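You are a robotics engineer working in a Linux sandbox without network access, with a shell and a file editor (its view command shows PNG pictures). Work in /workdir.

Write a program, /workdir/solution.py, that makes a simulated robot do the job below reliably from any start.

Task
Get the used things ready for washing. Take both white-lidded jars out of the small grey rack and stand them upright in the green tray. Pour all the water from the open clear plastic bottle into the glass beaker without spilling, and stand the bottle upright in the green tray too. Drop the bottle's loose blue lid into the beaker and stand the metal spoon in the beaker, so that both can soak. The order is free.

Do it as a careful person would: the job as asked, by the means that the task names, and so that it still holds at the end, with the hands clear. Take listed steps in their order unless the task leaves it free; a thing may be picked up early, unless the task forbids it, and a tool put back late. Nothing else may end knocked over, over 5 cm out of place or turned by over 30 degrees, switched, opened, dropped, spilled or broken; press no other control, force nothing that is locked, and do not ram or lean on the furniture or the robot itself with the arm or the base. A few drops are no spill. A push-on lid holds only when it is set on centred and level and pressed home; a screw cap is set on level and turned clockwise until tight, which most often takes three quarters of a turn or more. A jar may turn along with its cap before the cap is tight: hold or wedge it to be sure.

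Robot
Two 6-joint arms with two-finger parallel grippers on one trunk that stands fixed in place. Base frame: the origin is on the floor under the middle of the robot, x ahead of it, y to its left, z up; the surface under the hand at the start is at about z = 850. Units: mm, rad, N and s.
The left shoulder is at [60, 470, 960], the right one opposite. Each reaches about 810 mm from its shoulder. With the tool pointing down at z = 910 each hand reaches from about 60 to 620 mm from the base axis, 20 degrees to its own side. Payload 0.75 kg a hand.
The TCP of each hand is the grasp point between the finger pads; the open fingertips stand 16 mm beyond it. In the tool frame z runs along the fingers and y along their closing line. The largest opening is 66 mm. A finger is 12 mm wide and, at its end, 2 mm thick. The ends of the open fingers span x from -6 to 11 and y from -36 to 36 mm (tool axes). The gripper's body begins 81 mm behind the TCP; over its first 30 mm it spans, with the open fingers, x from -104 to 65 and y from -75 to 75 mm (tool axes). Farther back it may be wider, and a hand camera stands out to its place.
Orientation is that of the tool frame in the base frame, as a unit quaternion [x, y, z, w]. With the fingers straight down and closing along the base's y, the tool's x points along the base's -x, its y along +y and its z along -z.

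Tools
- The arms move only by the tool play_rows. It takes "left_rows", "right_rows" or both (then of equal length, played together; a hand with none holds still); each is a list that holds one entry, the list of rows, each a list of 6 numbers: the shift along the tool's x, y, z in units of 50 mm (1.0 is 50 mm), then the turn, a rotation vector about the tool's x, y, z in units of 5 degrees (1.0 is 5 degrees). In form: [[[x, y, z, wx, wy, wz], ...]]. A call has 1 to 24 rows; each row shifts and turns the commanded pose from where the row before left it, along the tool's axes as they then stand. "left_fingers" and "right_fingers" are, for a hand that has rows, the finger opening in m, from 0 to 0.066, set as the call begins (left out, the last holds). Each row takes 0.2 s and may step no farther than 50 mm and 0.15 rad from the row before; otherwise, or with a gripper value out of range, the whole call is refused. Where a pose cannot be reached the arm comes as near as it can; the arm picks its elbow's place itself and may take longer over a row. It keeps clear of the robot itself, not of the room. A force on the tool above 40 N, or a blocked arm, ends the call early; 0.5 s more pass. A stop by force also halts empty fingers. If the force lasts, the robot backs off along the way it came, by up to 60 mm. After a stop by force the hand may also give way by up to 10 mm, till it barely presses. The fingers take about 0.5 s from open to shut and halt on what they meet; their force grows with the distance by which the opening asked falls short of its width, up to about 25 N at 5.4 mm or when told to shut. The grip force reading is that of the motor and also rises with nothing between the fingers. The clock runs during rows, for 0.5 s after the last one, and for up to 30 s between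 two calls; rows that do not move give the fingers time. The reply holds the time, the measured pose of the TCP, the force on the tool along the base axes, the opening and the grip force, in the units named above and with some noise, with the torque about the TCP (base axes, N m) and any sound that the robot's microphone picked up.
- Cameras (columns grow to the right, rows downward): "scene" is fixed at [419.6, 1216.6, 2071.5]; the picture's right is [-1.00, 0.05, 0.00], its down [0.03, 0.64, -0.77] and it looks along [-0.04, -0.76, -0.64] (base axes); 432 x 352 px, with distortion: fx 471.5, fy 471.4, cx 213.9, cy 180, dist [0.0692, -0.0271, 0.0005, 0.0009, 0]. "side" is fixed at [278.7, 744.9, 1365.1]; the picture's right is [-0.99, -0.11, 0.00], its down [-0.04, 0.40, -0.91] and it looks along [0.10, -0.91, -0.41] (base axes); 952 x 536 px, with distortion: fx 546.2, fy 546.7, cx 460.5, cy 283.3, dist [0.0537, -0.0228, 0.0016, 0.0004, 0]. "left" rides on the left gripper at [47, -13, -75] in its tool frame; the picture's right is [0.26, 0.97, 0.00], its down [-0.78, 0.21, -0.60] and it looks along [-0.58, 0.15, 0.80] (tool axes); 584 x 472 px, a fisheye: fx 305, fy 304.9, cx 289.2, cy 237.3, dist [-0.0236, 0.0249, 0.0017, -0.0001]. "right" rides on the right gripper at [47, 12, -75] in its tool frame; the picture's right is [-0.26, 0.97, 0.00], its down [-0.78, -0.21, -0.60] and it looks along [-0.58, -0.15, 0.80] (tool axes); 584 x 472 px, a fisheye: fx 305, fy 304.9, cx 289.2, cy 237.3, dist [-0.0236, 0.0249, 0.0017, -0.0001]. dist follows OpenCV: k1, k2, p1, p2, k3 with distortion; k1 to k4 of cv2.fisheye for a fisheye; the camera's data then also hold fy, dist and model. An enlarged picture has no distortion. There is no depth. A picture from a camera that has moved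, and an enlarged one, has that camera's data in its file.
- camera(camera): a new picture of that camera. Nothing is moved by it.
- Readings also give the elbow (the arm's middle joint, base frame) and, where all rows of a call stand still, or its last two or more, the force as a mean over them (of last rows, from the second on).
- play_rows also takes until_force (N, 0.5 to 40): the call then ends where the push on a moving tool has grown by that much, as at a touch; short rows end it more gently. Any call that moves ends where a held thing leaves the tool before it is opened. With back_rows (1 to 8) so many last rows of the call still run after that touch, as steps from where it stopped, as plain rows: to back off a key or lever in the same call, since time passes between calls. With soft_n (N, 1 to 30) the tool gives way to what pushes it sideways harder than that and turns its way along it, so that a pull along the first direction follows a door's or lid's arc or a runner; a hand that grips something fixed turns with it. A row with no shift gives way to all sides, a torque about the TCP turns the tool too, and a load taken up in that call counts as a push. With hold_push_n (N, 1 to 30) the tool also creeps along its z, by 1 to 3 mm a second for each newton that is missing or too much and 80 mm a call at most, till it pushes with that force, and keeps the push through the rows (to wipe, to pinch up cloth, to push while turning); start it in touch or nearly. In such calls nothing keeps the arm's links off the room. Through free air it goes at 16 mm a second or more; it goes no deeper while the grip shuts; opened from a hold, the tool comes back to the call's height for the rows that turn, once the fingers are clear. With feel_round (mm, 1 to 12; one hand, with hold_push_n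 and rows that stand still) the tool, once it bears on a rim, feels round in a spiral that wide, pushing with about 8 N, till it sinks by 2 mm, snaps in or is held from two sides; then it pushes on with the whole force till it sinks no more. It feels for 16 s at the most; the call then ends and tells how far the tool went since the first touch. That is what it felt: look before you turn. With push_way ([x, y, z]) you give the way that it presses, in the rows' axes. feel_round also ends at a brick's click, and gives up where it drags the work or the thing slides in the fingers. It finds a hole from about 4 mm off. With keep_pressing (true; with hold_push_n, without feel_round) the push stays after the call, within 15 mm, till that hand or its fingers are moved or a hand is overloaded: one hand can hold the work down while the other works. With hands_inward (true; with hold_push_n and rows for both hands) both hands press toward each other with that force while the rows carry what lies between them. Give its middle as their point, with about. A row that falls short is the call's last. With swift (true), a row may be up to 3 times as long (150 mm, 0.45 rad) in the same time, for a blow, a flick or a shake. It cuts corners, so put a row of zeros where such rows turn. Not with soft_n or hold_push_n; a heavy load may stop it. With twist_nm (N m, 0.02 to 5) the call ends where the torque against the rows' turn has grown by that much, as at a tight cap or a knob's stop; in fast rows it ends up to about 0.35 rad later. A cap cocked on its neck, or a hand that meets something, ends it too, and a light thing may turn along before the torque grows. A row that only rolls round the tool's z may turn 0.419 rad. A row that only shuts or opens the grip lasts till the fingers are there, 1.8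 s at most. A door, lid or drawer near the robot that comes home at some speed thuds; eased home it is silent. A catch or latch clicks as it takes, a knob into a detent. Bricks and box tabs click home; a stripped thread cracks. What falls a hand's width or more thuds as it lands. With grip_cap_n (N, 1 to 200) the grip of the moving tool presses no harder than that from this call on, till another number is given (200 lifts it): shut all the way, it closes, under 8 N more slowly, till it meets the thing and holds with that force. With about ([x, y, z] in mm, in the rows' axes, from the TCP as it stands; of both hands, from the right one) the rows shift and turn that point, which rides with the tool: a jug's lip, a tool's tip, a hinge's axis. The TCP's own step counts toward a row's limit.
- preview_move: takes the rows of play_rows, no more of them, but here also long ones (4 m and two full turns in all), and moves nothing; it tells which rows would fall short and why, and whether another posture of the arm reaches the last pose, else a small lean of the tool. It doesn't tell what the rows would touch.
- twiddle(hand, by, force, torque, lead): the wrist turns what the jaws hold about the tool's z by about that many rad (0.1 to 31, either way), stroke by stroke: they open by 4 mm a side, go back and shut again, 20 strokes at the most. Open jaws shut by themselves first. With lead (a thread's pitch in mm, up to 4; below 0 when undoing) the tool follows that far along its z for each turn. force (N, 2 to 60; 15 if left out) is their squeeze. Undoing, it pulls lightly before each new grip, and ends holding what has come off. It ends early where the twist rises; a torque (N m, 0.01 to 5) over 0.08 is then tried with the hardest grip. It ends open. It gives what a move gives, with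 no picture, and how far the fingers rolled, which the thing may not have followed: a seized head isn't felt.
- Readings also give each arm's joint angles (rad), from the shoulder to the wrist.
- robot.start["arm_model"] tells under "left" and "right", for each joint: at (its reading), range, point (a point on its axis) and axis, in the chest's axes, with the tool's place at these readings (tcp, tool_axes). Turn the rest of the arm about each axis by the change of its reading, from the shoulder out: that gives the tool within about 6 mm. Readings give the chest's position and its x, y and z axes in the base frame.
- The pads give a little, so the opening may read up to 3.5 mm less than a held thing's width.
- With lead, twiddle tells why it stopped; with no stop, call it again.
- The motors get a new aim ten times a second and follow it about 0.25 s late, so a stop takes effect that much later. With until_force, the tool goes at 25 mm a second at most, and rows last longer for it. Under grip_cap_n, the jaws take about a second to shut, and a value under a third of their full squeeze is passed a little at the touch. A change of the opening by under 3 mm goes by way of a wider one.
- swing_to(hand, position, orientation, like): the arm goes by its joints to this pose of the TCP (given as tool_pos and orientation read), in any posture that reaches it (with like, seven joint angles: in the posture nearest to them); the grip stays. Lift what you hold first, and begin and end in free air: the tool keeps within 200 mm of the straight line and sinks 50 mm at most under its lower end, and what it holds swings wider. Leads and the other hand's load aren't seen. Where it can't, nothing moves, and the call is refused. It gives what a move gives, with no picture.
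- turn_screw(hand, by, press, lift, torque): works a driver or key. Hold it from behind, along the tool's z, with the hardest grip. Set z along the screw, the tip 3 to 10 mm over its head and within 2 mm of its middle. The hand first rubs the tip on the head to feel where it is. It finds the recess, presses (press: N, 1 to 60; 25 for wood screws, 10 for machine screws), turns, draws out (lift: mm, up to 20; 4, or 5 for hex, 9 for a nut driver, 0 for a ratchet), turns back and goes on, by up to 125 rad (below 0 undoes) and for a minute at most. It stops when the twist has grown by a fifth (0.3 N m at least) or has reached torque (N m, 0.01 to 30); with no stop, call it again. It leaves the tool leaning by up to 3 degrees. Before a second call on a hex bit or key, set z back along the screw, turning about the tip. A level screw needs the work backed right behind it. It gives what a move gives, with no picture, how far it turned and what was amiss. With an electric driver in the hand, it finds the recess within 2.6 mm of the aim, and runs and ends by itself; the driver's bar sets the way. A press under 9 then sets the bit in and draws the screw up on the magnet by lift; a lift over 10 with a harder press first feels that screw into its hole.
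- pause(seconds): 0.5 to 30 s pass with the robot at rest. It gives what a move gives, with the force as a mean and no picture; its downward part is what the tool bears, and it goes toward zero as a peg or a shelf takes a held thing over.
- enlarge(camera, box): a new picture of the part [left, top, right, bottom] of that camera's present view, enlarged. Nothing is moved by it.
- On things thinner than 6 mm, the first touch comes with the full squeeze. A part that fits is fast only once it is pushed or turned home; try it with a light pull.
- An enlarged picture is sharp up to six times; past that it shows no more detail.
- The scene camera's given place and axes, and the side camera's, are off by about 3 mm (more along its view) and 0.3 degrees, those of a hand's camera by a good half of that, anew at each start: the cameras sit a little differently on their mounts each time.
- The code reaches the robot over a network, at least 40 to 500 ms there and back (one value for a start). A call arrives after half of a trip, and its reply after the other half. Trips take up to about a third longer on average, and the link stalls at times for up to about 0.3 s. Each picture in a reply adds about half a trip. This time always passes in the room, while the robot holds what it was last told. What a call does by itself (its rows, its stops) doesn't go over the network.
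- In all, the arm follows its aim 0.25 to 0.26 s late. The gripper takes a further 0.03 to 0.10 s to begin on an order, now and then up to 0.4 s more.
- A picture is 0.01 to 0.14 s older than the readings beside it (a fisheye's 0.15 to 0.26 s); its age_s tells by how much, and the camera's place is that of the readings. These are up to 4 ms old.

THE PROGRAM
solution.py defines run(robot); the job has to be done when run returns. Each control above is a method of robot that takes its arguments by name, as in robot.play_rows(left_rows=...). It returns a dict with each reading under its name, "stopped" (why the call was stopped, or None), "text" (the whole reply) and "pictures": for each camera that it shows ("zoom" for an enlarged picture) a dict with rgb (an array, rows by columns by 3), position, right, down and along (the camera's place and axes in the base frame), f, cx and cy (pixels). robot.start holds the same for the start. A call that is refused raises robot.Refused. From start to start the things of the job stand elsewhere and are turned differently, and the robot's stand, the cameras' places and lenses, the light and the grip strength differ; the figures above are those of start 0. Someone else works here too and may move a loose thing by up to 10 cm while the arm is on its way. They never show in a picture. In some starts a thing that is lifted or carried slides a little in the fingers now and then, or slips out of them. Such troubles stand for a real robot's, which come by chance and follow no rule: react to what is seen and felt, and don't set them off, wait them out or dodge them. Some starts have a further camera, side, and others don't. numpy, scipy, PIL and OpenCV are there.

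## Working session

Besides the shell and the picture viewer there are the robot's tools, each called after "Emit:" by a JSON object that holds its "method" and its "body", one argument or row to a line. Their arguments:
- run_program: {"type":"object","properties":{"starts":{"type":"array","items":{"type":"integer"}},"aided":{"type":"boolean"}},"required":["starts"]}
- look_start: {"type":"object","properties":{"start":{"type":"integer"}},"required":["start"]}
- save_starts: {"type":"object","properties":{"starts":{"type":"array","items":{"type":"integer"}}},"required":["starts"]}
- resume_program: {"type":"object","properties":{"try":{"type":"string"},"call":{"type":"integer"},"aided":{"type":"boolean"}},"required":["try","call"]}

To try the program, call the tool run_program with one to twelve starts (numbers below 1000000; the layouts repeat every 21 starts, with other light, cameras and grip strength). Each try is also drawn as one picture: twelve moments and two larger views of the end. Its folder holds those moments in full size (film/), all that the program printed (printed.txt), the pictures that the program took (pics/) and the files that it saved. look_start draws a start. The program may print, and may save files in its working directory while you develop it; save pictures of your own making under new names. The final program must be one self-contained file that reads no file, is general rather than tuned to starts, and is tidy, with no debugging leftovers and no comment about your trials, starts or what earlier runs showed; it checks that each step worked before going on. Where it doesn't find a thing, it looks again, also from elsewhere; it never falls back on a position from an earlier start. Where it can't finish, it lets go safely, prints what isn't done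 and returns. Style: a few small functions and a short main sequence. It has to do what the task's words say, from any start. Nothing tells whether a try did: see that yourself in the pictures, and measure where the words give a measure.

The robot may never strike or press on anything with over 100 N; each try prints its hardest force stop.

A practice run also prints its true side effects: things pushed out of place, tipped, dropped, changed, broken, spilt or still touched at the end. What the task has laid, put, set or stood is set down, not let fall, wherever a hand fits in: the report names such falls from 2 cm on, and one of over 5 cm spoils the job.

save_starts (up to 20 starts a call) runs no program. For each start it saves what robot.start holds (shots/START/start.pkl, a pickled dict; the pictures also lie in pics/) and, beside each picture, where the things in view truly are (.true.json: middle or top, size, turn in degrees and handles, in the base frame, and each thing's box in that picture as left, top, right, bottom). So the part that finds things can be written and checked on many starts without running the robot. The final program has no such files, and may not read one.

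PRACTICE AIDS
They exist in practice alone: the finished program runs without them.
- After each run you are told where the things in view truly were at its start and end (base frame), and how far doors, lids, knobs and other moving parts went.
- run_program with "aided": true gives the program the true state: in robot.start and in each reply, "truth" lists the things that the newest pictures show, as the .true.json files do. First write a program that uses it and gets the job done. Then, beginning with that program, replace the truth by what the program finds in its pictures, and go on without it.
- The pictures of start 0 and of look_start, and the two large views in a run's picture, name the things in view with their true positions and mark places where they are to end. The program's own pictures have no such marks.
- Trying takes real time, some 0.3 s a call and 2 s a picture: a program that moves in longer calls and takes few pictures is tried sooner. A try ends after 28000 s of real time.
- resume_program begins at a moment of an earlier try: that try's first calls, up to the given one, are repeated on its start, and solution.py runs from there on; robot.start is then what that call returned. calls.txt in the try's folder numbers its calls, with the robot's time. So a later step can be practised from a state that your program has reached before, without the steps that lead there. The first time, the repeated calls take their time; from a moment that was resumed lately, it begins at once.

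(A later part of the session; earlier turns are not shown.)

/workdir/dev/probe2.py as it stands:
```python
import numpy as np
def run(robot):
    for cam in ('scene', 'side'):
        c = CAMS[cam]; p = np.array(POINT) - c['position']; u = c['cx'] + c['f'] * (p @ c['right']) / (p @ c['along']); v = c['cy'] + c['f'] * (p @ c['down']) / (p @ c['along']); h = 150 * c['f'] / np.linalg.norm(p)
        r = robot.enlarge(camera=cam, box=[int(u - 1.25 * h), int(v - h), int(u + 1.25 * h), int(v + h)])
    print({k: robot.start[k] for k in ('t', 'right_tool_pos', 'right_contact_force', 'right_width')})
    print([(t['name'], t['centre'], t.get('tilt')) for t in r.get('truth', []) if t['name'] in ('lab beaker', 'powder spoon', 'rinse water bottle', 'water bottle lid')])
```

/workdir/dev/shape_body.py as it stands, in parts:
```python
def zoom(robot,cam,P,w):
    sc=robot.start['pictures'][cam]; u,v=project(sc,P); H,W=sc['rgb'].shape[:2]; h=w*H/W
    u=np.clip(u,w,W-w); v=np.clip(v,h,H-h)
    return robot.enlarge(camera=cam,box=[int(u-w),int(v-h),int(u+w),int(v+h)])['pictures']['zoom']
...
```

Emit:
{"method": "run_program", "body": {
  "starts": [97,98,99,100,101,102,103,112,117,104,105,106]
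}}

```text
start 97: the program ran to its end; ended at 347 s after 180 calls; force stops 0; side effects: none; picture: runs/029_start97/film.png
truly, at the start (base frame, mm): rinse water bottle middle [507.0, -163.0, 897.0], turned 24.0 degrees; lab beaker middle [428.0, -21.0, 897.0], turned 41.0 degrees; jar tray top [607.0, -8.0, 854.0], turned 87.0 degrees; slurry jar middle [401.0, 230.0, 878.0], turned -90.0 degrees; sample jar middle [401.0, 150.0, 878.0], turned -50.0 degrees; water bottle lid middle [320.0, 90.0, 855.0], turned -90.0 degrees; powder spoon middle [308.0, -261.0, 857.0], turned 87.0 degrees; ethanol pump middle [595.0, 500.0, 1046.0], slid to -0.0 (shut 0.0, open 20.0); jar lid middle [401.0, 230.0, 901.0], turned -90.0 degrees; ethanol dispenser middle [571.0, 500.0, 936.0], turned -90.0 degrees; jar lid middle [401.0, 150.0, 901.0], turned -50.0 degrees; back button middle [602.0, -325.0, 1018.0], slid to -0.0 (shut 0.0, open 4.0); ball pot middle [600.0, 395.0, 880.0], turned -90.0 degrees
truly, at the end (base frame, mm): rinse water bottle middle [605.0, -68.0, 901.0], turned 0.0 degrees; lab beaker middle [428.0, -21.0, 897.0], turned 41.0 degrees; jar tray top [607.0, -8.0, 854.0], turned 87.0 degrees; slurry jar middle [576.0, -8.0, 878.0], turned -54.0 degrees; sample jar middle [609.0, 58.0, 878.0], turned -14.0 degrees; water bottle lid middle [436.0, -28.0, 859.0], turned -100.0 degrees; powder spoon middle [447.0, -4.0, 929.0], turned -136.0 degrees; mixer time dial middle [379.0, -744.0, 888.0], turned to 0.0 degrees (shut 0.0, open 90.0); mixer start button middle [384.0, -703.0, 890.0], slid to -0.0 (shut 0.0, open 4.0); lab balance side door middle [490.0, 879.0, 1042.0], slid to 0.0 (shut 0.0, open 108.0)
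truly, parts that move: ethanol pump slides from 0 (shut) to 20 (open) mm: -0 at the start, -0 to -0 on the way, -0 at the end; back button slides from 0 (shut) to 4 (open) mm: -0 at the start, -0 to -0 on the way, -0 at the end; lab balance tare button slides from 0 (shut) to 2 (open) mm: -0 at the start, -0 to -0 on the way, -0 at the end; lab balance side door slides from 0 (shut) to 108 (open) mm: 0 at the start, 0 to 0 on the way, 0 at the end; mixer start button slides from 0 (shut) to 4 (open) mm: -0 at the start, -0 to -0 on the way, -0 at the end; mixer time dial turns from 0 (shut) to 90 (open) degrees: 0 at the start, 0 to 0 on the way, 0 at the end; mixer hood turns from 0 (shut) to 80 (open) degrees: -0 at the start, -0 to -0 on the way, -0 at the end; mixer cup turns from 0 (shut) to 360 (open) degrees: -0 at the start, -0 to -0 on the way, -0 at the end

start 98: the program ran to its end; ended at 439 s after 200 calls; force stops 0; side effects: none; picture: runs/029_start98/film.png
truly, at the start (base frame, mm): rinse water bottle middle [546.0, -258.0, 897.0], turned 57.0 degrees; lab beaker middle [348.0, -85.0, 897.0], turned 171.0 degrees; jar tray top [631.0, 103.0, 854.0], turned 81.0 degrees; slurry jar middle [401.0, 180.0, 878.0], turned -90.0 degrees; sample jar middle [401.0, 100.0, 878.0], turned -50.0 degrees; water bottle lid middle [320.0, 40.0, 855.0], turned -90.0 degrees; powder spoon middle [381.0, -378.0, 857.0], turned 53.0 degrees; ethanol pump middle [595.0, 450.0, 1046.0], slid to -0.0 (shut 0.0, open 20.0); ethanol dispenser middle [571.0, 450.0, 936.0], turned -90.0 degrees; back button middle [602.0, -375.0, 1018.0], slid to -0.0 (shut 0.0, open 4.0); jar lid middle [401.0, 180.0, 901.0], turned -90.0 degrees; jar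 lid middle [401.0, 100.0, 901.0], turned -50.0 degrees; next button middle [602.0, -430.0, 1018.0], slid to -0.0 (shut 0.0, open 4.0); lab balance side door middle [490.0, 829.0, 1042.0], slid to 0.0 (shut 0.0, open 108.0); grit pot middle [600.0, 575.0, 880.0], turned -90.0 degrees
truly, at the end (base frame, mm): rinse water bottle middle [597.0, 48.0, 901.0], turned 57.0 degrees; lab beaker middle [348.0, -85.0, 897.0], turned 171.0 degrees; jar tray top [630.0, 102.0, 854.0], turned 81.0 degrees; slurry jar middle [605.0, 137.0, 878.0], turned -104.0 degrees; sample jar middle [670.0, 127.0, 878.0], turned -111.0 degrees; water bottle lid middle [358.0, -81.0, 889.0], turned -56.0 degrees; powder spoon middle [351.0, -79.0, 914.0], turned -134.0 degrees; mixer time dial middle [379.0, -794.0, 888.0], turned to 0.0 degrees (shut 0.0, open 90.0); mixer start button middle [384.0, -753.0, 890.0], slid to -0.0 (shut 0.0, open 4.0); lab balance side door middle [490.0, 829.0, 1042.0], slid to 0.0 (shut 0.0, open 108.0)
truly, parts that move: ethanol pump slides from 0 (shut) to 20 (open) mm: -0 at the start, -0 to -0 on the way, -0 at the end; back button slides from 0 (shut) to 4 (open) mm: -0 at the start, -0 to -0 on the way, -0 at the end; next button slides from 0 (shut) to 4 (open) mm: -0 at the start, -0 to -0 on the way, -0 at the end; lab balance side door slides from 0 (shut) to 108 (open) mm: 0 at the start, 0 to 0 on the way, 0 at the end; lab balance tare button slides from 0 (shut) to 2 (open) mm: -0 at the start, -0 to -0 on the way, -0 at the end; mixer start button slides from 0 (shut) to 4 (open) mm: -0 at the start, -0 to -0 on the way, -0 at the end; mixer time dial turns from 0 (shut) to 90 (open) degrees: 0 at the start, 0 to 0 on the way, 0 at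 the end; cell light switch turns from 0 (shut) to 90 (open) degrees: 90 at the start, 90 to 90 on the way, 90 at the end

start 99: the program ran to its end; ended at 351 s after 180 calls; force stops 0; side effects: none; picture: runs/029_start99/film.png
truly, at the start (base frame, mm): rinse water bottle middle [534.0, -113.0, 897.0], turned 91.0 degrees; lab beaker middle [434.0, 87.0, 897.0], turned 76.0 degrees; jar tray top [618.0, 112.0, 854.0], turned -81.0 degrees; slurry jar middle [401.0, 280.0, 878.0], turned -90.0 degrees; sample jar middle [401.0, 200.0, 878.0], turned -50.0 degrees; water bottle lid middle [320.0, 140.0, 855.0], turned -90.0 degrees; powder spoon middle [344.0, -127.0, 857.0], turned 148.0 degrees; emergency stop button middle [580.0, -440.0, 1093.0], slid to 0.0 (shut 0.0, open 8.0); jar lid middle [401.0, 200.0, 901.0], turned -50.0 degrees; jar lid middle [401.0, 280.0, 901.0], turned -90.0 degrees; mixer hood middle [500.0, -645.0, 977.0], turned to -0.0 degrees (shut 0.0, open 80.0); cell power switch middle [598.0, -440.0, 1016.0], turned to 90.0 degrees (shut 0.0, open 90.0); mixer start button middle [384.0, -653.0, 890.0], slid to -0.0 (shut 0.0, open 4.0); cell light switch middle [597.0, -385.0, 1016.0], turned to 90.0 degrees (shut 0.0, open 90.0); mixer cup middle [500.0, -645.0, 940.0], turned to -0.0 degrees (shut 0.0, open 360.0); mixer time dial middle [379.0, -694.0, 888.0], turned to 0.0 degrees (shut 0.0, open 90.0)
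truly, at the end (base frame, mm): rinse water bottle middle [620.0, 67.0, 901.0], turned 78.0 degrees; lab beaker middle [434.0, 87.0, 897.0], turned 76.0 degrees; jar tray top [619.0, 113.0, 854.0], turned -81.0 degrees; slurry jar middle [634.0, 181.0, 878.0], turned -53.0 degrees; sample jar middle [581.0, 140.0, 878.0], turned -63.0 degrees; water bottle lid middle [439.0, 85.0, 859.0], turned -88.0 degrees; powder spoon middle [453.0, 105.0, 930.0], turned -132.0 degrees; mixer time dial middle [379.0, -694.0, 888.0], turned to 0.0 degrees (shut 0.0, open 90.0); mixer start button middle [384.0, -653.0, 890.0], slid to -0.0 (shut 0.0, open 4.0); lab balance side door middle [490.0, 929.0, 1042.0], slid to 0.0 (shut 0.0, open 108.0)
truly, parts that move: emergency stop button slides from 0 (shut) to 8 (open) mm: 0 at the start, 0 to 0 on the way, 0 at the end; mixer hood turns from 0 (shut) to 80 (open) degrees: -0 at the start, -0 to -0 on the way, -0 at the end; cell power switch turns from 0 (shut) to 90 (open) degrees: 90 at the start, 90 to 90 on the way, 90 at the end; mixer start button slides from 0 (shut) to 4 (open) mm: -0 at the start, -0 to -0 on the way, -0 at the end; cell light switch turns from 0 (shut) to 90 (open) degrees: 90 at the start, 90 to 90 on the way, 90 at the end; mixer cup turns from 0 (shut) to 360 (open) degrees: -0 at the start, -0 to -0 on the way, -0 at the end; mixer time dial turns from 0 (shut) to 90 (open) degrees: 0 at the start, 0 to 0 on the way, 0 at the end; next button slides from 0 (shut) to 4 (open) mm: -0 at the start, -0 to -0 on the way, -0 at the end

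start 100: the program ran to its end; ended at 445 s after 193 calls; force stops 0; side effects: none; picture: runs/029_start100/film.png
truly, at the start (base frame, mm): rinse water bottle middle [477.0, -257.0, 897.0], turned -162.0 degrees; lab beaker middle [309.0, -32.0, 897.0], turned -85.0 degrees; jar tray top [588.0, 46.0, 854.0], turned -77.0 degrees; slurry jar middle [401.0, 180.0, 878.0], turned -90.0 degrees; sample jar middle [401.0, 100.0, 878.0], turned -50.0 degrees; water bottle lid middle [320.0, 40.0, 855.0], turned -90.0 degrees; powder spoon middle [343.0, -297.0, 857.0], turned 49.0 degrees; ethanol pump middle [595.0, 450.0, 1046.0], slid to -0.0 (shut 0.0, open 20.0); back button middle [602.0, -375.0, 1018.0], slid to -0.0 (shut 0.0, open 4.0); ethanol dispenser middle [571.0, 450.0, 936.0], turned -90.0 degrees; jar lid middle [401.0, 180.0, 901.0], turned -90.0 degrees; next button middle [602.0, -430.0, 1018.0], slid to -0.0 (shut 0.0, open 4.0); jar lid middle [401.0, 100.0, 901.0], turned -50.0 degrees; lab balance side door middle [490.0, 829.0, 1042.0], slid to 0.0 (shut 0.0, open 108.0); grit pot middle [600.0, 575.0, 880.0], turned -90.0 degrees
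truly, at the end (base frame, mm): rinse water bottle middle [577.0, -19.0, 901.0], turned -162.0 degrees; lab beaker middle [309.0, -32.0, 897.0], turned -85.0 degrees; jar tray top [586.0, 43.0, 854.0], turned -77.0 degrees; slurry jar middle [551.0, 70.0, 878.0], turned -113.0 degrees; sample jar middle [602.0, 111.0, 878.0], turned -100.0 degrees; water bottle lid middle [313.0, -44.0, 859.0], turned -99.0 degrees; powder spoon middle [297.0, -13.0, 929.0], turned -64.0 degrees; mixer time dial middle [379.0, -794.0, 888.0], turned to 0.0 degrees (shut 0.0, open 90.0); mixer start button middle [384.0, -753.0, 890.0], slid to -0.0 (shut 0.0, open 4.0); lab balance side door middle [490.0, 829.0, 1042.0], slid to 0.0 (shut 0.0, open 108.0)
truly, parts that move: ethanol pump slides from 0 (shut) to 20 (open) mm: -0 at the start, -0 to -0 on the way, -0 at the end; back button slides from 0 (shut) to 4 (open) mm: -0 at the start, -0 to -0 on the way, -0 at the end; next button slides from 0 (shut) to 4 (open) mm: -0 at the start, -0 to -0 on the way, -0 at the end; lab balance side door slides from 0 (shut) to 108 (open) mm: 0 at the start, 0 to 0 on the way, 0 at the end; lab balance tare button slides from 0 (shut) to 2 (open) mm: -0 at the start, -0 to -0 on the way, -0 at the end; mixer start button slides from 0 (shut) to 4 (open) mm: -0 at the start, -0 to -0 on the way, -0 at the end; mixer time dial turns from 0 (shut) to 90 (open) degrees: 0 at the start, 0 to 0 on the way, 0 at the end; cell light switch turns from 0 (shut) to 90 (open) degrees: 90 at the start, 90 to 90 on the way, 90 at the end

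start 101: the program ran to its end; ended at 358 s after 180 calls; force stops 0; side effects: none; picture: runs/029_start101/film.png
truly, at the start (base frame, mm): rinse water bottle middle [571.0, -199.0, 897.0], turned -150.0 degrees; lab beaker middle [356.0, -137.0, 897.0], turned 34.0 degrees; jar tray top [639.0, -49.0, 854.0], turned 177.0 degrees; slurry jar middle [451.0, 180.0, 878.0], turned -90.0 degrees; sample jar middle [451.0, 100.0, 878.0], turned -50.0 degrees; water bottle lid middle [370.0, 40.0, 855.0], turned -90.0 degrees; powder spoon middle [433.0, -332.0, 857.0], turned 138.0 degrees; ethanol pump middle [645.0, 450.0, 1046.0], slid to -0.0 (shut 0.0, open 20.0); jar lid middle [451.0, 180.0, 901.0], turned -90.0 degrees; ethanol dispenser middle [621.0, 450.0, 936.0], turned -90.0 degrees; back button middle [652.0, -375.0, 1018.0], slid to -0.0 (shut 0.0, open 4.0)
truly, at the end (base frame, mm): rinse water bottle middle [666.0, -72.0, 901.0], turned -163.0 degrees; lab beaker middle [356.0, -137.0, 897.0], turned 34.0 degrees; jar tray top [636.0, -50.0, 854.0], turned 177.0 degrees; slurry jar middle [605.0, -18.0, 878.0], turned -54.0 degrees; sample jar middle [573.0, -75.0, 878.0], turned -62.0 degrees; water bottle lid middle [363.0, -148.0, 887.0], turned -98.0 degrees; powder spoon middle [364.0, -140.0, 914.0], turned 147.0 degrees; mixer time dial middle [429.0, -794.0, 888.0], turned to 0.0 degrees (shut 0.0, open 90.0)
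truly, parts that move: ethanol pump slides from 0 (shut) to 20 (open) mm: -0 at the start, -0 to -0 on the way, -0 at the end; back button slides from 0 (shut) to 4 (open) mm: -0 at the start, -0 to -0 on the way, -0 at the end; lab balance tare button slides from 0 (shut) to 2 (open) mm: -0 at the start, -0 to -0 on the way, -0 at the end; mixer time dial turns from 0 (shut) to 90 (open) degrees: 0 at the start, 0 to 0 on the way, 0 at the end; mixer start button slides from 0 (shut) to 4 (open) mm: -0 at the start, -0 to -0 on the way, -0 at the end; cell light switch turns from 0 (shut) to 90 (open) degrees: 90 at the start, 90 to 90 on the way, 90 at the end; next button slides from 0 (shut) to 4 (open) mm: -0 at the start, -0 to -0 on the way, -0 at the end; emergency stop button slides from 0 (shut) to 8 (open) mm: 0 at the start, 0 to 0 on the way, 0 at the end

start 102: the program ran to its end; ended at 405 s after 190 calls; force stops 0; side effects: none; picture: runs/029_start102/film.png
truly, at the start (base frame, mm): rinse water bottle middle [557.0, -177.0, 897.0], turned -56.0 degrees; lab beaker middle [321.0, 34.0, 897.0], turned 178.0 degrees; jar tray top [602.0, 75.0, 854.0], turned -67.0 degrees; slurry jar middle [401.0, 280.0, 878.0], turned -90.0 degrees; sample jar middle [401.0, 200.0, 878.0], turned -50.0 degrees; water bottle lid middle [320.0, 140.0, 855.0], turned -90.0 degrees; powder spoon middle [358.0, -268.0, 857.0], turned 115.0 degrees; emergency stop button middle [580.0, -440.0, 1093.0], slid to 0.0 (shut 0.0, open 8.0); jar lid middle [401.0, 200.0, 901.0], turned -50.0 degrees; mixer hood middle [500.0, -645.0, 977.0], turned to -0.0 degrees (shut 0.0, open 80.0); jar lid middle [401.0, 280.0, 901.0], turned -90.0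 degrees; cell power switch middle [598.0, -440.0, 1016.0], turned to 90.0 degrees (shut 0.0, open 90.0); mixer start button middle [384.0, -653.0, 890.0], slid to -0.0 (shut 0.0, open 4.0); cell light switch middle [597.0, -385.0, 1016.0], turned to 90.0 degrees (shut 0.0, open 90.0); mixer cup middle [500.0, -645.0, 940.0], turned to -0.0 degrees (shut 0.0, open 360.0); mixer time dial middle [379.0, -694.0, 888.0], turned to 0.0 degrees (shut 0.0, open 90.0)
truly, at the end (base frame, mm): rinse water bottle middle [605.0, 13.0, 901.0], turned 28.0 degrees; lab beaker middle [321.0, 34.0, 897.0], turned 178.0 degrees; jar tray top [601.0, 74.0, 854.0], turned -68.0 degrees; slurry jar middle [564.0, 91.0, 878.0], turned -139.0 degrees; sample jar middle [619.0, 115.0, 878.0], turned -84.0 degrees; powder spoon middle [327.0, 37.0, 914.0], turned -159.0 degrees; mixer time dial middle [379.0, -694.0, 888.0], turned to 0.0 degrees (shut 0.0, open 90.0); mixer start button middle [384.0, -653.0, 890.0], slid to -0.0 (shut 0.0, open 4.0); lab balance side door middle [490.0, 929.0, 1042.0], slid to 0.0 (shut 0.0, open 108.0)
truly, parts that move: emergency stop button slides from 0 (shut) to 8 (open) mm: 0 at the start, 0 to 0 on the way, 0 at the end; mixer hood turns from 0 (shut) to 80 (open) degrees: -0 at the start, -0 to -0 on the way, -0 at the end; cell power switch turns from 0 (shut) to 90 (open) degrees: 90 at the start, 90 to 90 on the way, 90 at the end; mixer start button slides from 0 (shut) to 4 (open) mm: -0 at the start, -0 to -0 on the way, -0 at the end; cell light switch turns from 0 (shut) to 90 (open) degrees: 90 at the start, 90 to 90 on the way, 90 at the end; mixer cup turns from 0 (shut) to 360 (open) degrees: -0 at the start, -0 to -0 on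 the way, -0 at the end; mixer time dial turns from 0 (shut) to 90 (open) degrees: 0 at the start, 0 to 0 on the way, 0 at the end; next button slides from 0 (shut) to 4 (open) mm: -0 at the start, -0 to -0 on the way, -0 at the end

start 103: the program ran to its end; ended at 439 s after 209 calls; force stops 0; side effects: something was spilt; picture: runs/029_start103/film.png
truly, at the start (base frame, mm): rinse water bottle middle [573.0, -222.0, 897.0], turned -76.0 degrees; lab beaker middle [388.0, -16.0, 897.0], turned 139.0 degrees; jar tray top [609.0, -51.0, 854.0], turned 127.0 degrees; slurry jar middle [401.0, 230.0, 878.0], turned -90.0 degrees; sample jar middle [401.0, 150.0, 878.0], turned -50.0 degrees; water bottle lid middle [320.0, 90.0, 855.0], turned -90.0 degrees; powder spoon middle [331.0, -155.0, 857.0], turned 121.0 degrees; emergency stop button middle [580.0, -490.0, 1093.0], slid to 0.0 (shut 0.0, open 8.0); jar lid middle [401.0, 150.0, 901.0], turned -50.0 degrees; cell power switch middle [598.0, -490.0, 1016.0], turned to 90.0 degrees (shut 0.0, open 90.0); cell light switch middle [597.0, -435.0, 1016.0], turned to 90.0 degrees (shut 0.0, open 90.0); jar lid middle [401.0, 230.0, 901.0], turned -90.0 degrees; next button middle [602.0, -380.0, 1018.0], slid to -0.0 (shut 0.0, open 4.0); mixer hood middle [500.0, -695.0, 977.0], turned to -0.0 degrees (shut 0.0, open 80.0); back button middle [602.0, -325.0, 1018.0], slid to -0.0 (shut 0.0, open 4.0); mixer start button middle [384.0, -703.0, 890.0], slid to -0.0 (shut 0.0, open 4.0)
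truly, at the end (base frame, mm): rinse water bottle middle [625.0, -75.0, 901.0], turned -51.0 degrees; lab beaker middle [388.0, -16.0, 897.0], turned 139.0 degrees; jar tray top [609.0, -51.0, 854.0], turned 127.0 degrees; slurry jar middle [613.0, -7.0, 878.0], turned -54.0 degrees; sample jar middle [544.0, -16.0, 878.0], turned -14.0 degrees; water bottle lid middle [392.0, -32.0, 884.0], turned 148.0 degrees; powder spoon middle [395.0, -11.0, 914.0], turned -161.0 degrees; mixer time dial middle [379.0, -744.0, 888.0], turned to 0.0 degrees (shut 0.0, open 90.0); mixer start button middle [384.0, -703.0, 890.0], slid to -0.0 (shut 0.0, open 4.0); lab balance side door middle [490.0, 879.0, 1042.0], slid to 0.0 (shut 0.0, open 108.0)
truly, parts that move: emergency stop button slides from 0 (shut) to 8 (open) mm: 0 at the start, 0 to 0 on the way, 0 at the end; cell power switch turns from 0 (shut) to 90 (open) degrees: 90 at the start, 90 to 90 on the way, 90 at the end; cell light switch turns from 0 (shut) to 90 (open) degrees: 90 at the start, 90 to 90 on the way, 90 at the end; next button slides from 0 (shut) to 4 (open) mm: -0 at the start, -0 to -0 on the way, -0 at the end; mixer hood turns from 0 (shut) to 80 (open) degrees: -0 at the start, -0 to -0 on the way, -0 at the end; back button slides from 0 (shut) to 4 (open) mm: -0 at the start, -0 to -0 on the way, -0 at the end; mixer start button slides from 0 (shut) to 4 (open) mm: -0 at the start, -0 to -0 on the way, -0 at the end; lab balance tare button slides from 0 (shut) to 2 (open) mm: -0 at the start, -0 to -0 on the way, -0 at the end
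Trouble: the bottle slipped out of the fingers

start 112: the program ran to its end; ended at 463 s after 208 calls; force stops 0; side effects: none; picture: runs/029_start112/film.png
truly, at the start (base frame, mm): rinse water bottle middle [478.0, -314.0, 897.0], turned 67.0 degrees; lab beaker middle [367.0, -110.0, 897.0], turned 47.0 degrees; jar tray top [578.0, -70.0, 854.0], turned -3.0 degrees; slurry jar middle [401.0, 180.0, 878.0], turned -90.0 degrees; sample jar middle [401.0, 100.0, 878.0], turned -50.0 degrees; water bottle lid middle [320.0, 40.0, 855.0], turned -90.0 degrees; powder spoon middle [405.0, -346.0, 857.0], turned 84.0 degrees; ethanol pump middle [595.0, 450.0, 1046.0], slid to -0.0 (shut 0.0, open 20.0); ethanol dispenser middle [571.0, 450.0, 936.0], turned -90.0 degrees; back button middle [602.0, -375.0, 1018.0], slid to -0.0 (shut 0.0, open 4.0); jar lid middle [401.0, 180.0, 901.0], turned -90.0 degrees; next button middle [602.0, -430.0, 1018.0], slid to -0.0 (shut 0.0, open 4.0); lab balance side door middle [490.0, 829.0, 1042.0], slid to 0.0 (shut 0.0, open 108.0); grit pot middle [600.0, 575.0, 880.0], turned -90.0 degrees; jar lid middle [401.0, 100.0, 901.0], turned -50.0 degrees
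truly, at the end (base frame, mm): rinse water bottle middle [635.0, -99.0, 901.0], turned 63.0 degrees; lab beaker middle [367.0, -110.0, 897.0], turned 47.0 degrees; jar tray top [576.0, -71.0, 854.0], turned -4.0 degrees; slurry jar middle [544.0, -38.0, 878.0], turned -54.0 degrees; sample jar middle [545.0, -98.0, 878.0], turned -40.0 degrees; water bottle lid middle [377.0, -101.0, 889.0], turned 21.0 degrees; powder spoon middle [374.0, -104.0, 914.0], turned -136.0 degrees; lab balance tare button middle [372.0, 870.0, 911.0], slid to -0.0 (shut 0.0, open 2.0); mixer time dial middle [379.0, -794.0, 888.0], turned to 0.0 degrees (shut 0.0, open 90.0); mixer start button middle [384.0, -753.0, 890.0], slid to -0.0 (shut 0.0, open 4.0); lab balance side door middle [490.0, 829.0, 1042.0], slid to 0.0 (shut 0.0, open 108.0)
truly, parts that move: ethanol pump slides from 0 (shut) to 20 (open) mm: -0 at the start, -0 to -0 on the way, -0 at the end; back button slides from 0 (shut) to 4 (open) mm: -0 at the start, -0 to -0 on the way, -0 at the end; next button slides from 0 (shut) to 4 (open) mm: -0 at the start, -0 to -0 on the way, -0 at the end; lab balance side door slides from 0 (shut) to 108 (open) mm: 0 at the start, 0 to 0 on the way, 0 at the end; lab balance tare button slides from 0 (shut) to 2 (open) mm: -0 at the start, -0 to -0 on the way, -0 at the end; mixer start button slides from 0 (shut) to 4 (open) mm: -0 at the start, -0 to -0 on the way, -0 at the end; mixer time dial turns from 0 (shut) to 90 (open) degrees: 0 at the start, 0 to 0 on the way, 0 at the end; emergency stop button slides from 0 (shut) to 8 (open) mm: 0 at the start, 0 to 0 on the way, 0 at the end
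Trouble: the bottle slipped out of the fingers

start 117: the program ran to its end; ended at 398 s after 214 calls; force stops 0; side effects: none; picture: runs/029_start117/film.png
truly, at the start (base frame, mm): rinse water bottle middle [586.0, -283.0, 897.0], turned 5.0 degrees; lab beaker middle [459.0, -90.0, 897.0], turned -93.0 degrees; jar tray top [589.0, 115.0, 854.0], turned -61.0 degrees; slurry jar middle [401.0, 180.0, 878.0], turned -90.0 degrees; sample jar middle [401.0, 100.0, 878.0], turned -50.0 degrees; water bottle lid middle [320.0, 40.0, 855.0], turned -90.0 degrees; powder spoon middle [329.0, -413.0, 857.0], turned -36.0 degrees; ethanol pump middle [595.0, 450.0, 1046.0], slid to -0.0 (shut 0.0, open 20.0); ethanol dispenser middle [571.0, 450.0, 936.0], turned -90.0 degrees; back button middle [602.0, -375.0, 1018.0], slid to -0.0 (shut 0.0, open 4.0); jar lid middle [401.0, 180.0, 901.0], turned -90.0 degrees; jar lid middle [401.0, 100.0, 901.0], turned -50.0 degrees; next button middle [602.0, -430.0, 1018.0], slid to -0.0 (shut 0.0, open 4.0); lab balance side door middle [490.0, 829.0, 1042.0], slid to 0.0 (shut 0.0, open 108.0); grit pot middle [600.0, 575.0, 880.0], turned -90.0 degrees
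truly, at the end (base frame, mm): rinse water bottle middle [618.0, 63.0, 901.0], turned 176.0 degrees; lab beaker middle [459.0, -90.0, 897.0], turned -93.0 degrees; jar tray top [589.0, 115.0, 854.0], turned -61.0 degrees; slurry jar middle [548.0, 129.0, 878.0], turned -102.0 degrees; sample jar middle [603.0, 159.0, 878.0], turned -64.0 degrees; water bottle lid middle [460.0, -102.0, 859.0], turned -112.0 degrees; powder spoon middle [459.0, -68.0, 927.0], turned -90.0 degrees; mixer time dial middle [379.0, -794.0, 888.0], turned to 0.0 degrees (shut 0.0, open 90.0); mixer start button middle [384.0, -753.0, 890.0], slid to -0.0 (shut 0.0, open 4.0); lab balance side door middle [490.0, 829.0, 1042.0], slid to 0.0 (shut 0.0, open 108.0)
truly, parts that move: ethanol pump slides from 0 (shut) to 20 (open) mm: -0 at the start, -0 to -0 on the way, -0 at the end; back button slides from 0 (shut) to 4 (open) mm: -0 at the start, -0 to -0 on the way, -0 at the end; next button slides from 0 (shut) to 4 (open) mm: -0 at the start, -0 to -0 on the way, -0 at the end; lab balance side door slides from 0 (shut) to 108 (open) mm: 0 at the start, 0 to 0 on the way, 0 at the end; lab balance tare button slides from 0 (shut) to 2 (open) mm: -0 at the start, -0 to -0 on the way, -0 at the end; mixer start button slides from 0 (shut) to 4 (open) mm: -0 at the start, -0 to -0 on the way, -0 at the end; mixer time dial turns from 0 (shut) to 90 (open) degrees: 0 at the start, 0 to 0 on the way, 0 at the end; cell light switch turns from 0 (shut) to 90 (open) degrees: 90 at the start, 90 to 90 on the way, 90 at the end

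start 104: the program ran to its end; ended at 389 s after 194 calls; force stops 0; side effects: none; picture: runs/029_start104/film.png
truly, at the start (base frame, mm): rinse water bottle middle [578.0, -272.0, 897.0], turned 105.0 degrees; lab beaker middle [345.0, -91.0, 897.0], turned -21.0 degrees; jar tray top [565.0, -40.0, 854.0], turned -84.0 degrees; slurry jar middle [401.0, 180.0, 878.0], turned -90.0 degrees; sample jar middle [401.0, 100.0, 878.0], turned -50.0 degrees; water bottle lid middle [320.0, 40.0, 855.0], turned -90.0 degrees; powder spoon middle [435.0, -227.0, 857.0], turned -96.0 degrees; ethanol pump middle [595.0, 450.0, 1046.0], slid to -0.0 (shut 0.0, open 20.0); ethanol dispenser middle [571.0, 450.0, 936.0], turned -90.0 degrees; back button middle [602.0, -375.0, 1018.0], slid to -0.0 (shut 0.0, open 4.0); jar lid middle [401.0, 180.0, 901.0], turned -90.0 degrees; jar lid middle [401.0, 100.0, 901.0], turned -50.0 degrees; lab balance side door middle [490.0, 829.0, 1042.0], slid to 0.0 (shut 0.0, open 108.0); next button middle [602.0, -430.0, 1018.0], slid to -0.0 (shut 0.0, open 4.0); grit pot middle [600.0, 575.0, 880.0], turned -90.0 degrees
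truly, at the end (base frame, mm): rinse water bottle middle [588.0, -66.0, 901.0], turned 132.0 degrees; lab beaker middle [345.0, -91.0, 897.0], turned -21.0 degrees; jar tray top [563.0, -39.0, 854.0], turned -83.0 degrees; slurry jar middle [586.0, 31.0, 878.0], turned -101.0 degrees; sample jar middle [533.0, -12.0, 878.0], turned -88.0 degrees; water bottle lid middle [354.0, -102.0, 859.0], turned -104.0 degrees; powder spoon middle [337.0, -82.0, 923.0], turned -54.0 degrees; mixer time dial middle [379.0, -794.0, 888.0], turned to 0.0 degrees (shut 0.0, open 90.0); mixer start button middle [384.0, -753.0, 890.0], slid to -0.0 (shut 0.0, open 4.0)
truly, parts that move: ethanol pump slides from 0 (shut) to 20 (open) mm: -0 at the start, -0 to -0 on the way, -0 at the end; back button slides from 0 (shut) to 4 (open) mm: -0 at the start, -0 to -0 on the way, -0 at the end; lab balance side door slides from 0 (shut) to 108 (open) mm: 0 at the start, 0 to 0 on the way, 0 at the end; next button slides from 0 (shut) to 4 (open) mm: -0 at the start, -0 to -0 on the way, -0 at the end; lab balance tare button slides from 0 (shut) to 2 (open) mm: -0 at the start, -0 to -0 on the way, -0 at the end; mixer start button slides from 0 (shut) to 4 (open) mm: -0 at the start, -0 to -0 on the way, -0 at the end; mixer time dial turns from 0 (shut) to 90 (open) degrees: 0 at the start, 0 to 0 on the way, 0 at the end; cell light switch turns from 0 (shut) to 90 (open) degrees: 90 at the start, 90 to 90 on the way, 90 at the end

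start 105: the program ran to its end; ended at 369 s after 190 calls; force stops 0; side effects: none; picture: runs/029_start105/film.png
truly, at the start (base frame, mm): rinse water bottle middle [480.0, -71.0, 897.0], turned -87.0 degrees; lab beaker middle [351.0, 21.0, 897.0], turned 116.0 degrees; jar tray top [608.0, 80.0, 854.0], turned -100.0 degrees; slurry jar middle [401.0, 280.0, 878.0], turned -90.0 degrees; sample jar middle [401.0, 200.0, 878.0], turned -50.0 degrees; water bottle lid middle [320.0, 140.0, 855.0], turned -90.0 degrees; powder spoon middle [295.0, -204.0, 857.0], turned -78.0 degrees; emergency stop button middle [580.0, -440.0, 1093.0], slid to 0.0 (shut 0.0, open 8.0); mixer hood middle [500.0, -645.0, 977.0], turned to -0.0 degrees (shut 0.0, open 80.0); jar lid middle [401.0, 200.0, 901.0], turned -50.0 degrees; cell power switch middle [598.0, -440.0, 1016.0], turned to 90.0 degrees (shut 0.0, open 90.0); mixer start button middle [384.0, -653.0, 890.0], slid to -0.0 (shut 0.0, open 4.0); cell light switch middle [597.0, -385.0, 1016.0], turned to 90.0 degrees (shut 0.0, open 90.0); mixer cup middle [500.0, -645.0, 940.0], turned to -0.0 degrees (shut 0.0, open 360.0); jar lid middle [401.0, 280.0, 901.0], turned -90.0 degrees; mixer time dial middle [379.0, -694.0, 888.0], turned to 0.0 degrees (shut 0.0, open 90.0)
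truly, at the end (base frame, mm): rinse water bottle middle [597.0, 19.0, 901.0], turned -111.0 degrees; lab beaker middle [351.0, 21.0, 897.0], turned 116.0 degrees; jar tray top [607.0, 79.0, 854.0], turned -100.0 degrees; slurry jar middle [585.0, 117.0, 878.0], turned -113.0 degrees; sample jar middle [642.0, 104.0, 878.0], turned -110.0 degrees; water bottle lid middle [357.0, 32.0, 868.0], turned -92.0 degrees; powder spoon middle [350.0, 31.0, 914.0], turned -102.0 degrees; mixer time dial middle [379.0, -694.0, 888.0], turned to 0.0 degrees (shut 0.0, open 90.0); mixer start button middle [384.0, -653.0, 890.0], slid to -0.0 (shut 0.0, open 4.0); lab balance side door middle [490.0, 929.0, 1042.0], slid to 0.0 (shut 0.0, open 108.0)
truly, parts that move: emergency stop button slides from 0 (shut) to 8 (open) mm: 0 at the start, 0 to 0 on the way, 0 at the end; mixer hood turns from 0 (shut) to 80 (open) degrees: -0 at the start, -0 to -0 on the way, -0 at the end; cell power switch turns from 0 (shut) to 90 (open) degrees: 90 at the start, 90 to 90 on the way, 90 at the end; mixer start button slides from 0 (shut) to 4 (open) mm: -0 at the start, -0 to -0 on the way, -0 at the end; cell light switch turns from 0 (shut) to 90 (open) degrees: 90 at the start, 90 to 90 on the way, 90 at the end; mixer cup turns from 0 (shut) to 360 (open) degrees: -0 at the start, -0 to -0 on the way, -0 at the end; mixer time dial turns from 0 (shut) to 90 (open) degrees: 0 at the start, 0 to 0 on the way, 0 at the end; next button slides from 0 (shut) to 4 (open) mm: -0 at the start, -0 to -0 on the way, -0 at the end

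start 106: the program ran to its end; ended at 391 s after 182 calls; force stops 0; side effects: none; picture: runs/029_start106/film.png
truly, at the start (base frame, mm): rinse water bottle middle [538.0, -228.0, 897.0], turned -179.0 degrees; lab beaker middle [407.0, 11.0, 897.0], turned 14.0 degrees; jar tray top [563.0, -72.0, 854.0], turned -79.0 degrees; slurry jar middle [451.0, 230.0, 878.0], turned -90.0 degrees; sample jar middle [451.0, 150.0, 878.0], turned -50.0 degrees; water bottle lid middle [370.0, 90.0, 855.0], turned -90.0 degrees; powder spoon middle [384.0, -237.0, 857.0], turned 124.0 degrees; emergency stop button middle [630.0, -490.0, 1093.0], slid to 0.0 (shut 0.0, open 8.0); jar lid middle [451.0, 150.0, 901.0], turned -50.0 degrees; jar lid middle [451.0, 230.0, 901.0], turned -90.0 degrees; cell power switch middle [648.0, -490.0, 1016.0], turned to 90.0 degrees (shut 0.0, open 90.0); cell light switch middle [647.0, -435.0, 1016.0], turned to 90.0 degrees (shut 0.0, open 90.0); mixer hood middle [550.0, -695.0, 977.0], turned to -0.0 degrees (shut 0.0, open 80.0); next button middle [652.0, -380.0, 1018.0], slid to -0.0 (shut 0.0, open 4.0); transfer rack middle [470.0, 190.0, 858.0], turned -90.0 degrees; mixer cup middle [550.0, -695.0, 940.0], turned to -0.0 degrees (shut 0.0, open 360.0)
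truly, at the end (base frame, mm): rinse water bottle middle [549.0, -104.0, 901.0], turned 109.0 degrees; lab beaker middle [407.0, 11.0, 897.0], turned 14.0 degrees; jar tray top [563.0, -71.0, 854.0], turned -80.0 degrees; slurry jar middle [587.0, -35.0, 878.0], turned -54.0 degrees; sample jar middle [522.0, -13.0, 878.0], turned -49.0 degrees; water bottle lid middle [422.0, 11.0, 888.0], turned -111.0 degrees; powder spoon middle [415.0, 17.0, 914.0], turned -143.0 degrees
truly, parts that move: emergency stop button slides from 0 (shut) to 8 (open) mm: 0 at the start, 0 to 0 on the way, 0 at the end; cell power switch turns from 0 (shut) to 90 (open) degrees: 90 at the start, 90 to 90 on the way, 90 at the end; cell light switch turns from 0 (shut) to 90 (open) degrees: 90 at the start, 90 to 90 on the way, 90 at the end; mixer hood turns from 0 (shut) to 80 (open) degrees: -0 at the start, -0 to -0 on the way, -0 at the end; next button slides from 0 (shut) to 4 (open) mm: -0 at the start, -0 to -0 on the way, -0 at the end; mixer cup turns from 0 (shut) to 360 (open) degrees: -0 at the start, -0 to -0 on the way, -0 at the end; mixer time dial turns from 0 (shut) to 90 (open) degrees: 0 at the start, 0 to 0 on the way, 0 at the end; back button slides from 0 (shut) to 4 (open) mm: -0 at the start, -0 to -0 on the way, -0 at the end
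```

```bash
cd /workdir/runs; for r in 029_start103 029_start112; do echo == $r; cat $r/printed.txt | cut -c1-300; head -75 $r/calls.txt | cut -c1-170 | tail -45; done
```

```text
== 029_start103
Trouble: the bottle slipped out of the fingers
31 89.3 s play_rows
32 90.2 s play_rows
33 91.4 s play_rows
34 93.8 s play_rows
35 99.3 s play_rows
36 103.1 s play_rows
37 104.0 s swing_to
38 104.1 s enlarge
39 104.3 s enlarge
40 104.4 s enlarge
41 104.6 s enlarge
42 114.1 s play_rows
43 118.2 s play_rows
44 119.3 s pause
45 119.4 s camera
46 124.4 s play_rows
47 125.5 s pause
48 125.7 s camera
49 127.9 s play_rows
50 130.3 s play_rows
51 131.7 s play_rows
52 133.3 s play_rows
53 135.3 s play_rows
54 137.1 s play_rows
55 138.2 s pause
56 138.3 s camera
57 138.8 s enlarge
58 143.5 s play_rows
59 148.9 s play_rows
60 150.0 s play_rows
61 153.6 s pause
62 159.0 s play_rows
63 161.7 s play_rows
64 166.9 s play_rows
65 168.0 s pause
66 168.1 s camera
67 174.5 s play_rows
68 175.6 s pause
69 175.7 s camera
70 180.3 s play_rows
71 181.4 s pause
72 181.5 s camera
73 181.8 s enlarge
74 181.9 s enlarge
75 182.1 s enlarge
== 029_start112
Trouble: the bottle slipped out of the fingers
31 86.0 s play_rows
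32 87.1 s play_rows
33 88.4 s play_rows
34 90.8 s play_rows
35 96.5 s play_rows
36 99.5 s play_rows
37 100.6 s swing_to
38 100.9 s enlarge
39 101.5 s enlarge
40 102.0 s enlarge
41 102.4 s enlarge
42 102.9 s enlarge
43 103.4 s enlarge
44 113.0 s play_rows
45 117.0 s play_rows
46 118.5 s pause
47 118.8 s camera
48 124.0 s play_rows
49 125.3 s pause
50 125.6 s camera
51 128.0 s play_rows
52 130.6 s play_rows
53 132.5 s play_rows
54 134.7 s play_rows
55 136.9 s play_rows
56 138.2 s pause
57 138.5 s camera
58 139.3 s enlarge
59 145.1 s play_rows
60 150.8 s play_rows
61 151.8 s play_rows
62 155.6 s pause
63 161.3 s play_rows
64 164.8 s play_rows
65 169.6 s play_rows
66 170.9 s pause
67 171.2 s camera
68 179.0 s play_rows
69 180.3 s pause
70 180.7 s camera
71 185.8 s play_rows
72 187.1 s pause
73 187.4 s camera
74 188.1 s enlarge
75 188.5 s enlarge
```

View /workdir/runs/029_start103/film.png

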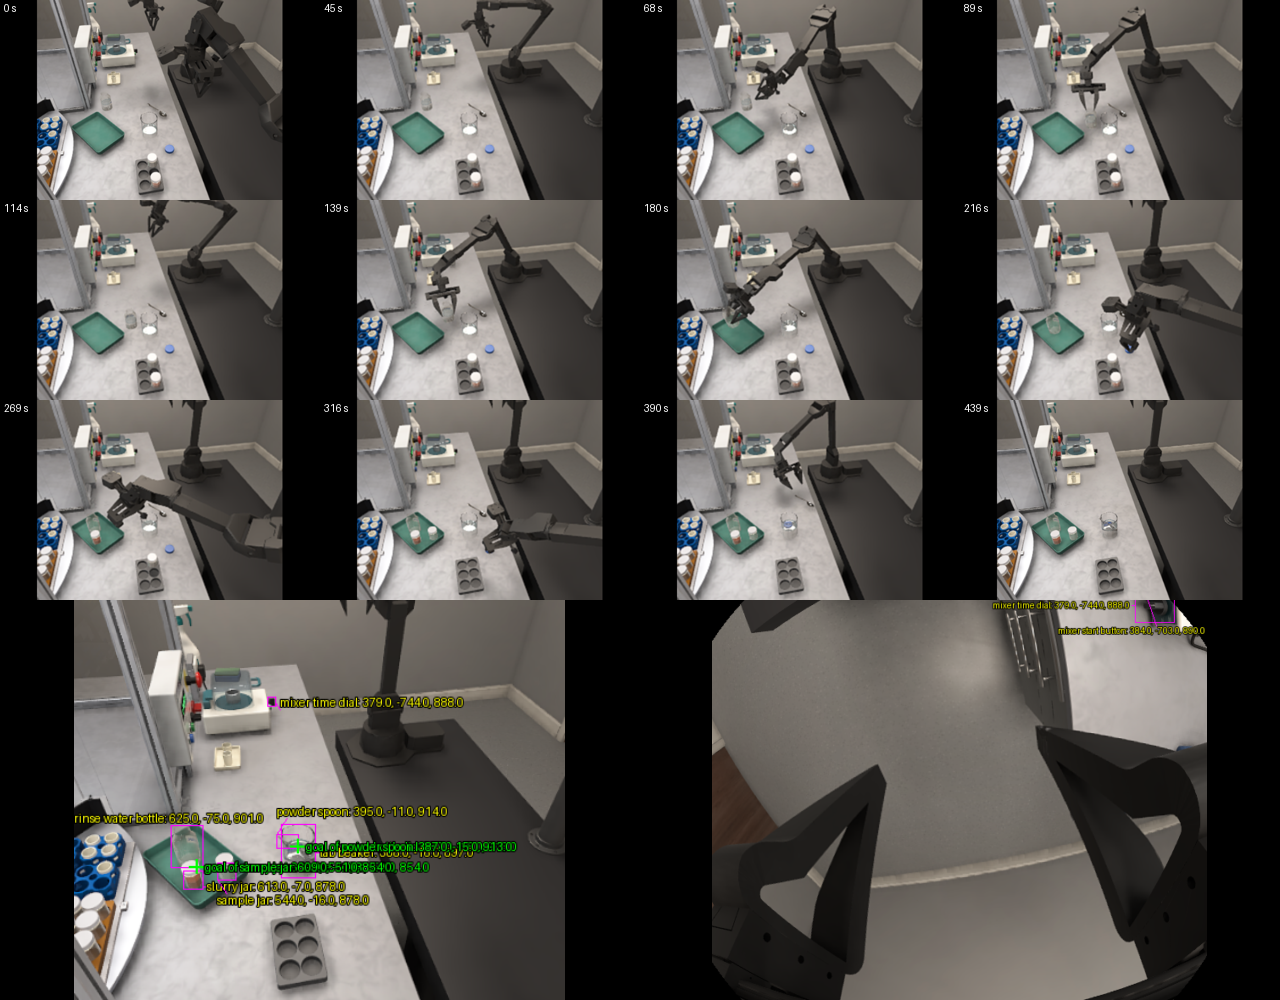

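```bash
cd /workdir/runs; sed -n 18,36p 029_start103/calls.txt; echo; sed -n 18,36p 029_start112/calls.txt; cat ../dev/mkp2.py ../dev/pz.py; ls 029_start103/pics | head -30
```

```text
18 57.5 s camera
19 61.2 s play_rows
20 62.3 s pause
21 62.4 s camera
22 67.6 s play_rows
23 68.7 s pause
24 68.9 s camera
25 71.5 s play_rows
26 73.9 s play_rows
27 75.5 s play_rows
28 77.5 s play_rows
29 83.1 s play_rows
30 88.5 s play_rows
31 89.3 s play_rows
32 90.2 s play_rows
33 91.4 s play_rows
34 93.8 s play_rows
35 99.3 s play_rows
36 103.1 s play_rows

18 60.0 s play_rows
19 61.3 s pause
20 61.7 s camera
21 65.9 s play_rows
22 67.3 s pause
23 67.6 s camera
24 71.7 s play_rows
25 73.0 s pause
26 73.5 s camera
27 75.8 s play_rows
28 78.4 s play_rows
29 80.2 s play_rows
30 82.4 s play_rows
31 86.0 s play_rows
32 87.1 s play_rows
33 88.4 s play_rows
34 90.8 s play_rows
35 96.5 s play_rows
36 99.5 s play_rows
import json,sys,os
R='/workdir/runs/%s/pics/'%sys.argv[1]
C={n:{k:v for k,v in json.load(open(R+'000_%s.json'%n)).items() if k in('position','right','down','along','f','cx','cy')} for n in('scene','side') if os.path.exists(R+'000_%s.json'%n)}
open('/workdir/solution.py','w').write('CAMS=%r\nPOINT=%s\n'%(C,sys.argv[2])+open('/workdir/dev/probe2.py').read().replace("('scene', 'side')","(list(CAMS)*2)[:2]"))
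import sys,cv2,glob,numpy as np
rows=[]
for r in sys.argv[1:]:
    fs=sorted(glob.glob('/workdir/runs/%s/pics/*zoom.png'%r))[-2:]
    ims=[cv2.imread(f) for f in fs]; ims=[cv2.resize(i,(520,416),interpolation=cv2.INTER_CUBIC) for i in ims]
    cv2.putText(ims[0],r,(4,22),0,0.7,(0,0,255),2); rows.append(np.vstack(ims))
cv2.imwrite('out.png',np.hstack(rows))
000_left.json
000_left.png
000_right.json
000_right.png
000_scene.json
000_scene.png
000_side.json
000_side.png
010_zoom.json
010_zoom.png
011_zoom.json
011_zoom.png
012_zoom.json
012_zoom.png
013_zoom.json
013_zoom.png
019_right.json
019_right.png
023_right.json
023_right.png
027_right.json
027_right.png
031_right.json
031_right.png
050_zoom.json
050_zoom.png
051_zoom.json
051_zoom.png
052_zoom.json
052_zoom.png
```

```bash
cd /workdir/dev; cat probe2.py; python3 mkp2.py 029_start103 '[450,-60,860]'
```

```text
import numpy as np
def run(robot):
    for cam in ('scene', 'side'):
        c = CAMS[cam]; p = np.array(POINT) - c['position']; u = c['cx'] + c['f'] * (p @ c['right']) / (p @ c['along']); v = c['cy'] + c['f'] * (p @ c['down']) / (p @ c['along']); h = 150 * c['f'] / np.linalg.norm(p)
        r = robot.enlarge(camera=cam, box=[int(u - 1.25 * h), int(v - h), int(u + 1.25 * h), int(v + h)])
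    print({k: robot.start[k] for k in ('t', 'right_tool_pos', 'right_contact_force', 'right_width')})
    print([(t['name'], t['centre'], t.get('tilt')) for t in r.get('truth', []) if t['name'] in ('lab beaker', 'powder spoon', 'rinse water bottle', 'water bottle lid')])
```

Emit:
{"method": "resume_program", "body": {
  "try": "029_start103",
  "call": 37,
  "aided": true
}}

```text
start 103: the program ran to its end; ended at 104 s after 2 calls; force stops 0; side effects: something was spilt; picture: runs/030_start103/film.png
truly, at the start (base frame, mm): rinse water bottle middle [573.0, -222.0, 897.0], turned -76.0 degrees; lab beaker middle [388.0, -16.0, 897.0], turned 139.0 degrees; jar tray top [609.0, -51.0, 854.0], turned 127.0 degrees; slurry jar middle [401.0, 230.0, 878.0], turned -90.0 degrees; sample jar middle [401.0, 150.0, 878.0], turned -50.0 degrees; water bottle lid middle [320.0, 90.0, 855.0], turned -90.0 degrees; powder spoon middle [331.0, -155.0, 857.0], turned 121.0 degrees; emergency stop button middle [580.0, -490.0, 1093.0], slid to 0.0 (shut 0.0, open 8.0); jar lid middle [401.0, 150.0, 901.0], turned -50.0 degrees; cell power switch middle [598.0, -490.0, 1016.0], turned to 90.0 degrees (shut 0.0, open 90.0); cell light switch middle [597.0, -435.0, 1016.0], turned to 90.0 degrees (shut 0.0, open 90.0); jar lid middle [401.0, 230.0, 901.0], turned -90.0 degrees; next button middle [602.0, -380.0, 1018.0], slid to -0.0 (shut 0.0, open 4.0); mixer hood middle [500.0, -695.0, 977.0], turned to -0.0 degrees (shut 0.0, open 80.0); back button middle [602.0, -325.0, 1018.0], slid to -0.0 (shut 0.0, open 4.0); mixer start button middle [384.0, -703.0, 890.0], slid to -0.0 (shut 0.0, open 4.0)
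truly, at the end (base frame, mm): rinse water bottle middle [463.0, -76.0, 897.0], turned 12.0 degrees; lab beaker middle [388.0, -16.0, 897.0], turned 139.0 degrees; jar tray top [609.0, -51.0, 854.0], turned 127.0 degrees; slurry jar middle [401.0, 230.0, 878.0], turned -90.0 degrees; sample jar middle [401.0, 150.0, 878.0], turned -50.0 degrees; water bottle lid middle [320.0, 90.0, 855.0], turned -90.0 degrees; powder spoon middle [331.0, -155.0, 857.0], turned 121.0 degrees; lab balance tare button middle [371.0, 920.0, 911.0], slid to -0.0 (shut 0.0, open 2.0); mixer time dial middle [379.0, -744.0, 888.0], turned to 0.0 degrees (shut 0.0, open 90.0); mixer start button middle [384.0, -703.0, 890.0], slid to -0.0 (shut 0.0, open 4.0); lab balance side door middle [490.0, 879.0, 1042.0], slid to 0.0 (shut 0.0, open 108.0)
truly, parts that move: emergency stop button slides from 0 (shut) to 8 (open) mm: 0 at the start, 0 to 0 on the way, 0 at the end; cell power switch turns from 0 (shut) to 90 (open) degrees: 90 at the start, 90 to 90 on the way, 90 at the end; cell light switch turns from 0 (shut) to 90 (open) degrees: 90 at the start, 90 to 90 on the way, 90 at the end; next button slides from 0 (shut) to 4 (open) mm: -0 at the start, -0 to -0 on the way, -0 at the end; mixer hood turns from 0 (shut) to 80 (open) degrees: -0 at the start, -0 to -0 on the way, -0 at the end; back button slides from 0 (shut) to 4 (open) mm: -0 at the start, -0 to -0 on the way, -0 at the end; mixer start button slides from 0 (shut) to 4 (open) mm: -0 at the start, -0 to -0 on the way, -0 at the end; lab balance tare button slides from 0 (shut) to 2 (open) mm: -0 at the start, -0 to -0 on the way, -0 at the end
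{'t': 104.0, 'right_tool_pos': [79.5, -803.2, 1148.9], 'right_contact_force': [-1.6, 14.4, -12.8], 'right_width': 65.9}
[('rinse water bottle', [463.0, -76.0, 897.0], 0), ('lab beaker', [388.0, -16.0, 897.0], 0), ('water bottle lid', [320.0, 90.0, 855.0], 0), ('powder spoon', [331.0, -155.0, 857.0], 0)]
```

```bash
cd /workdir/dev; python3 - <<'E'
import cv2,glob,numpy as np
fs=sorted(glob.glob('/workdir/runs/030_start103/pics/*zoom.png'))[-2:]
ims=[cv2.resize(cv2.imread(f),(750,600),interpolation=cv2.INTER_CUBIC) for f in fs]
cv2.imwrite('out.png',np.hstack(ims))
E
cp /workdir/dev/final017.py /workdir/solution.py
```

```text
(no output)
```

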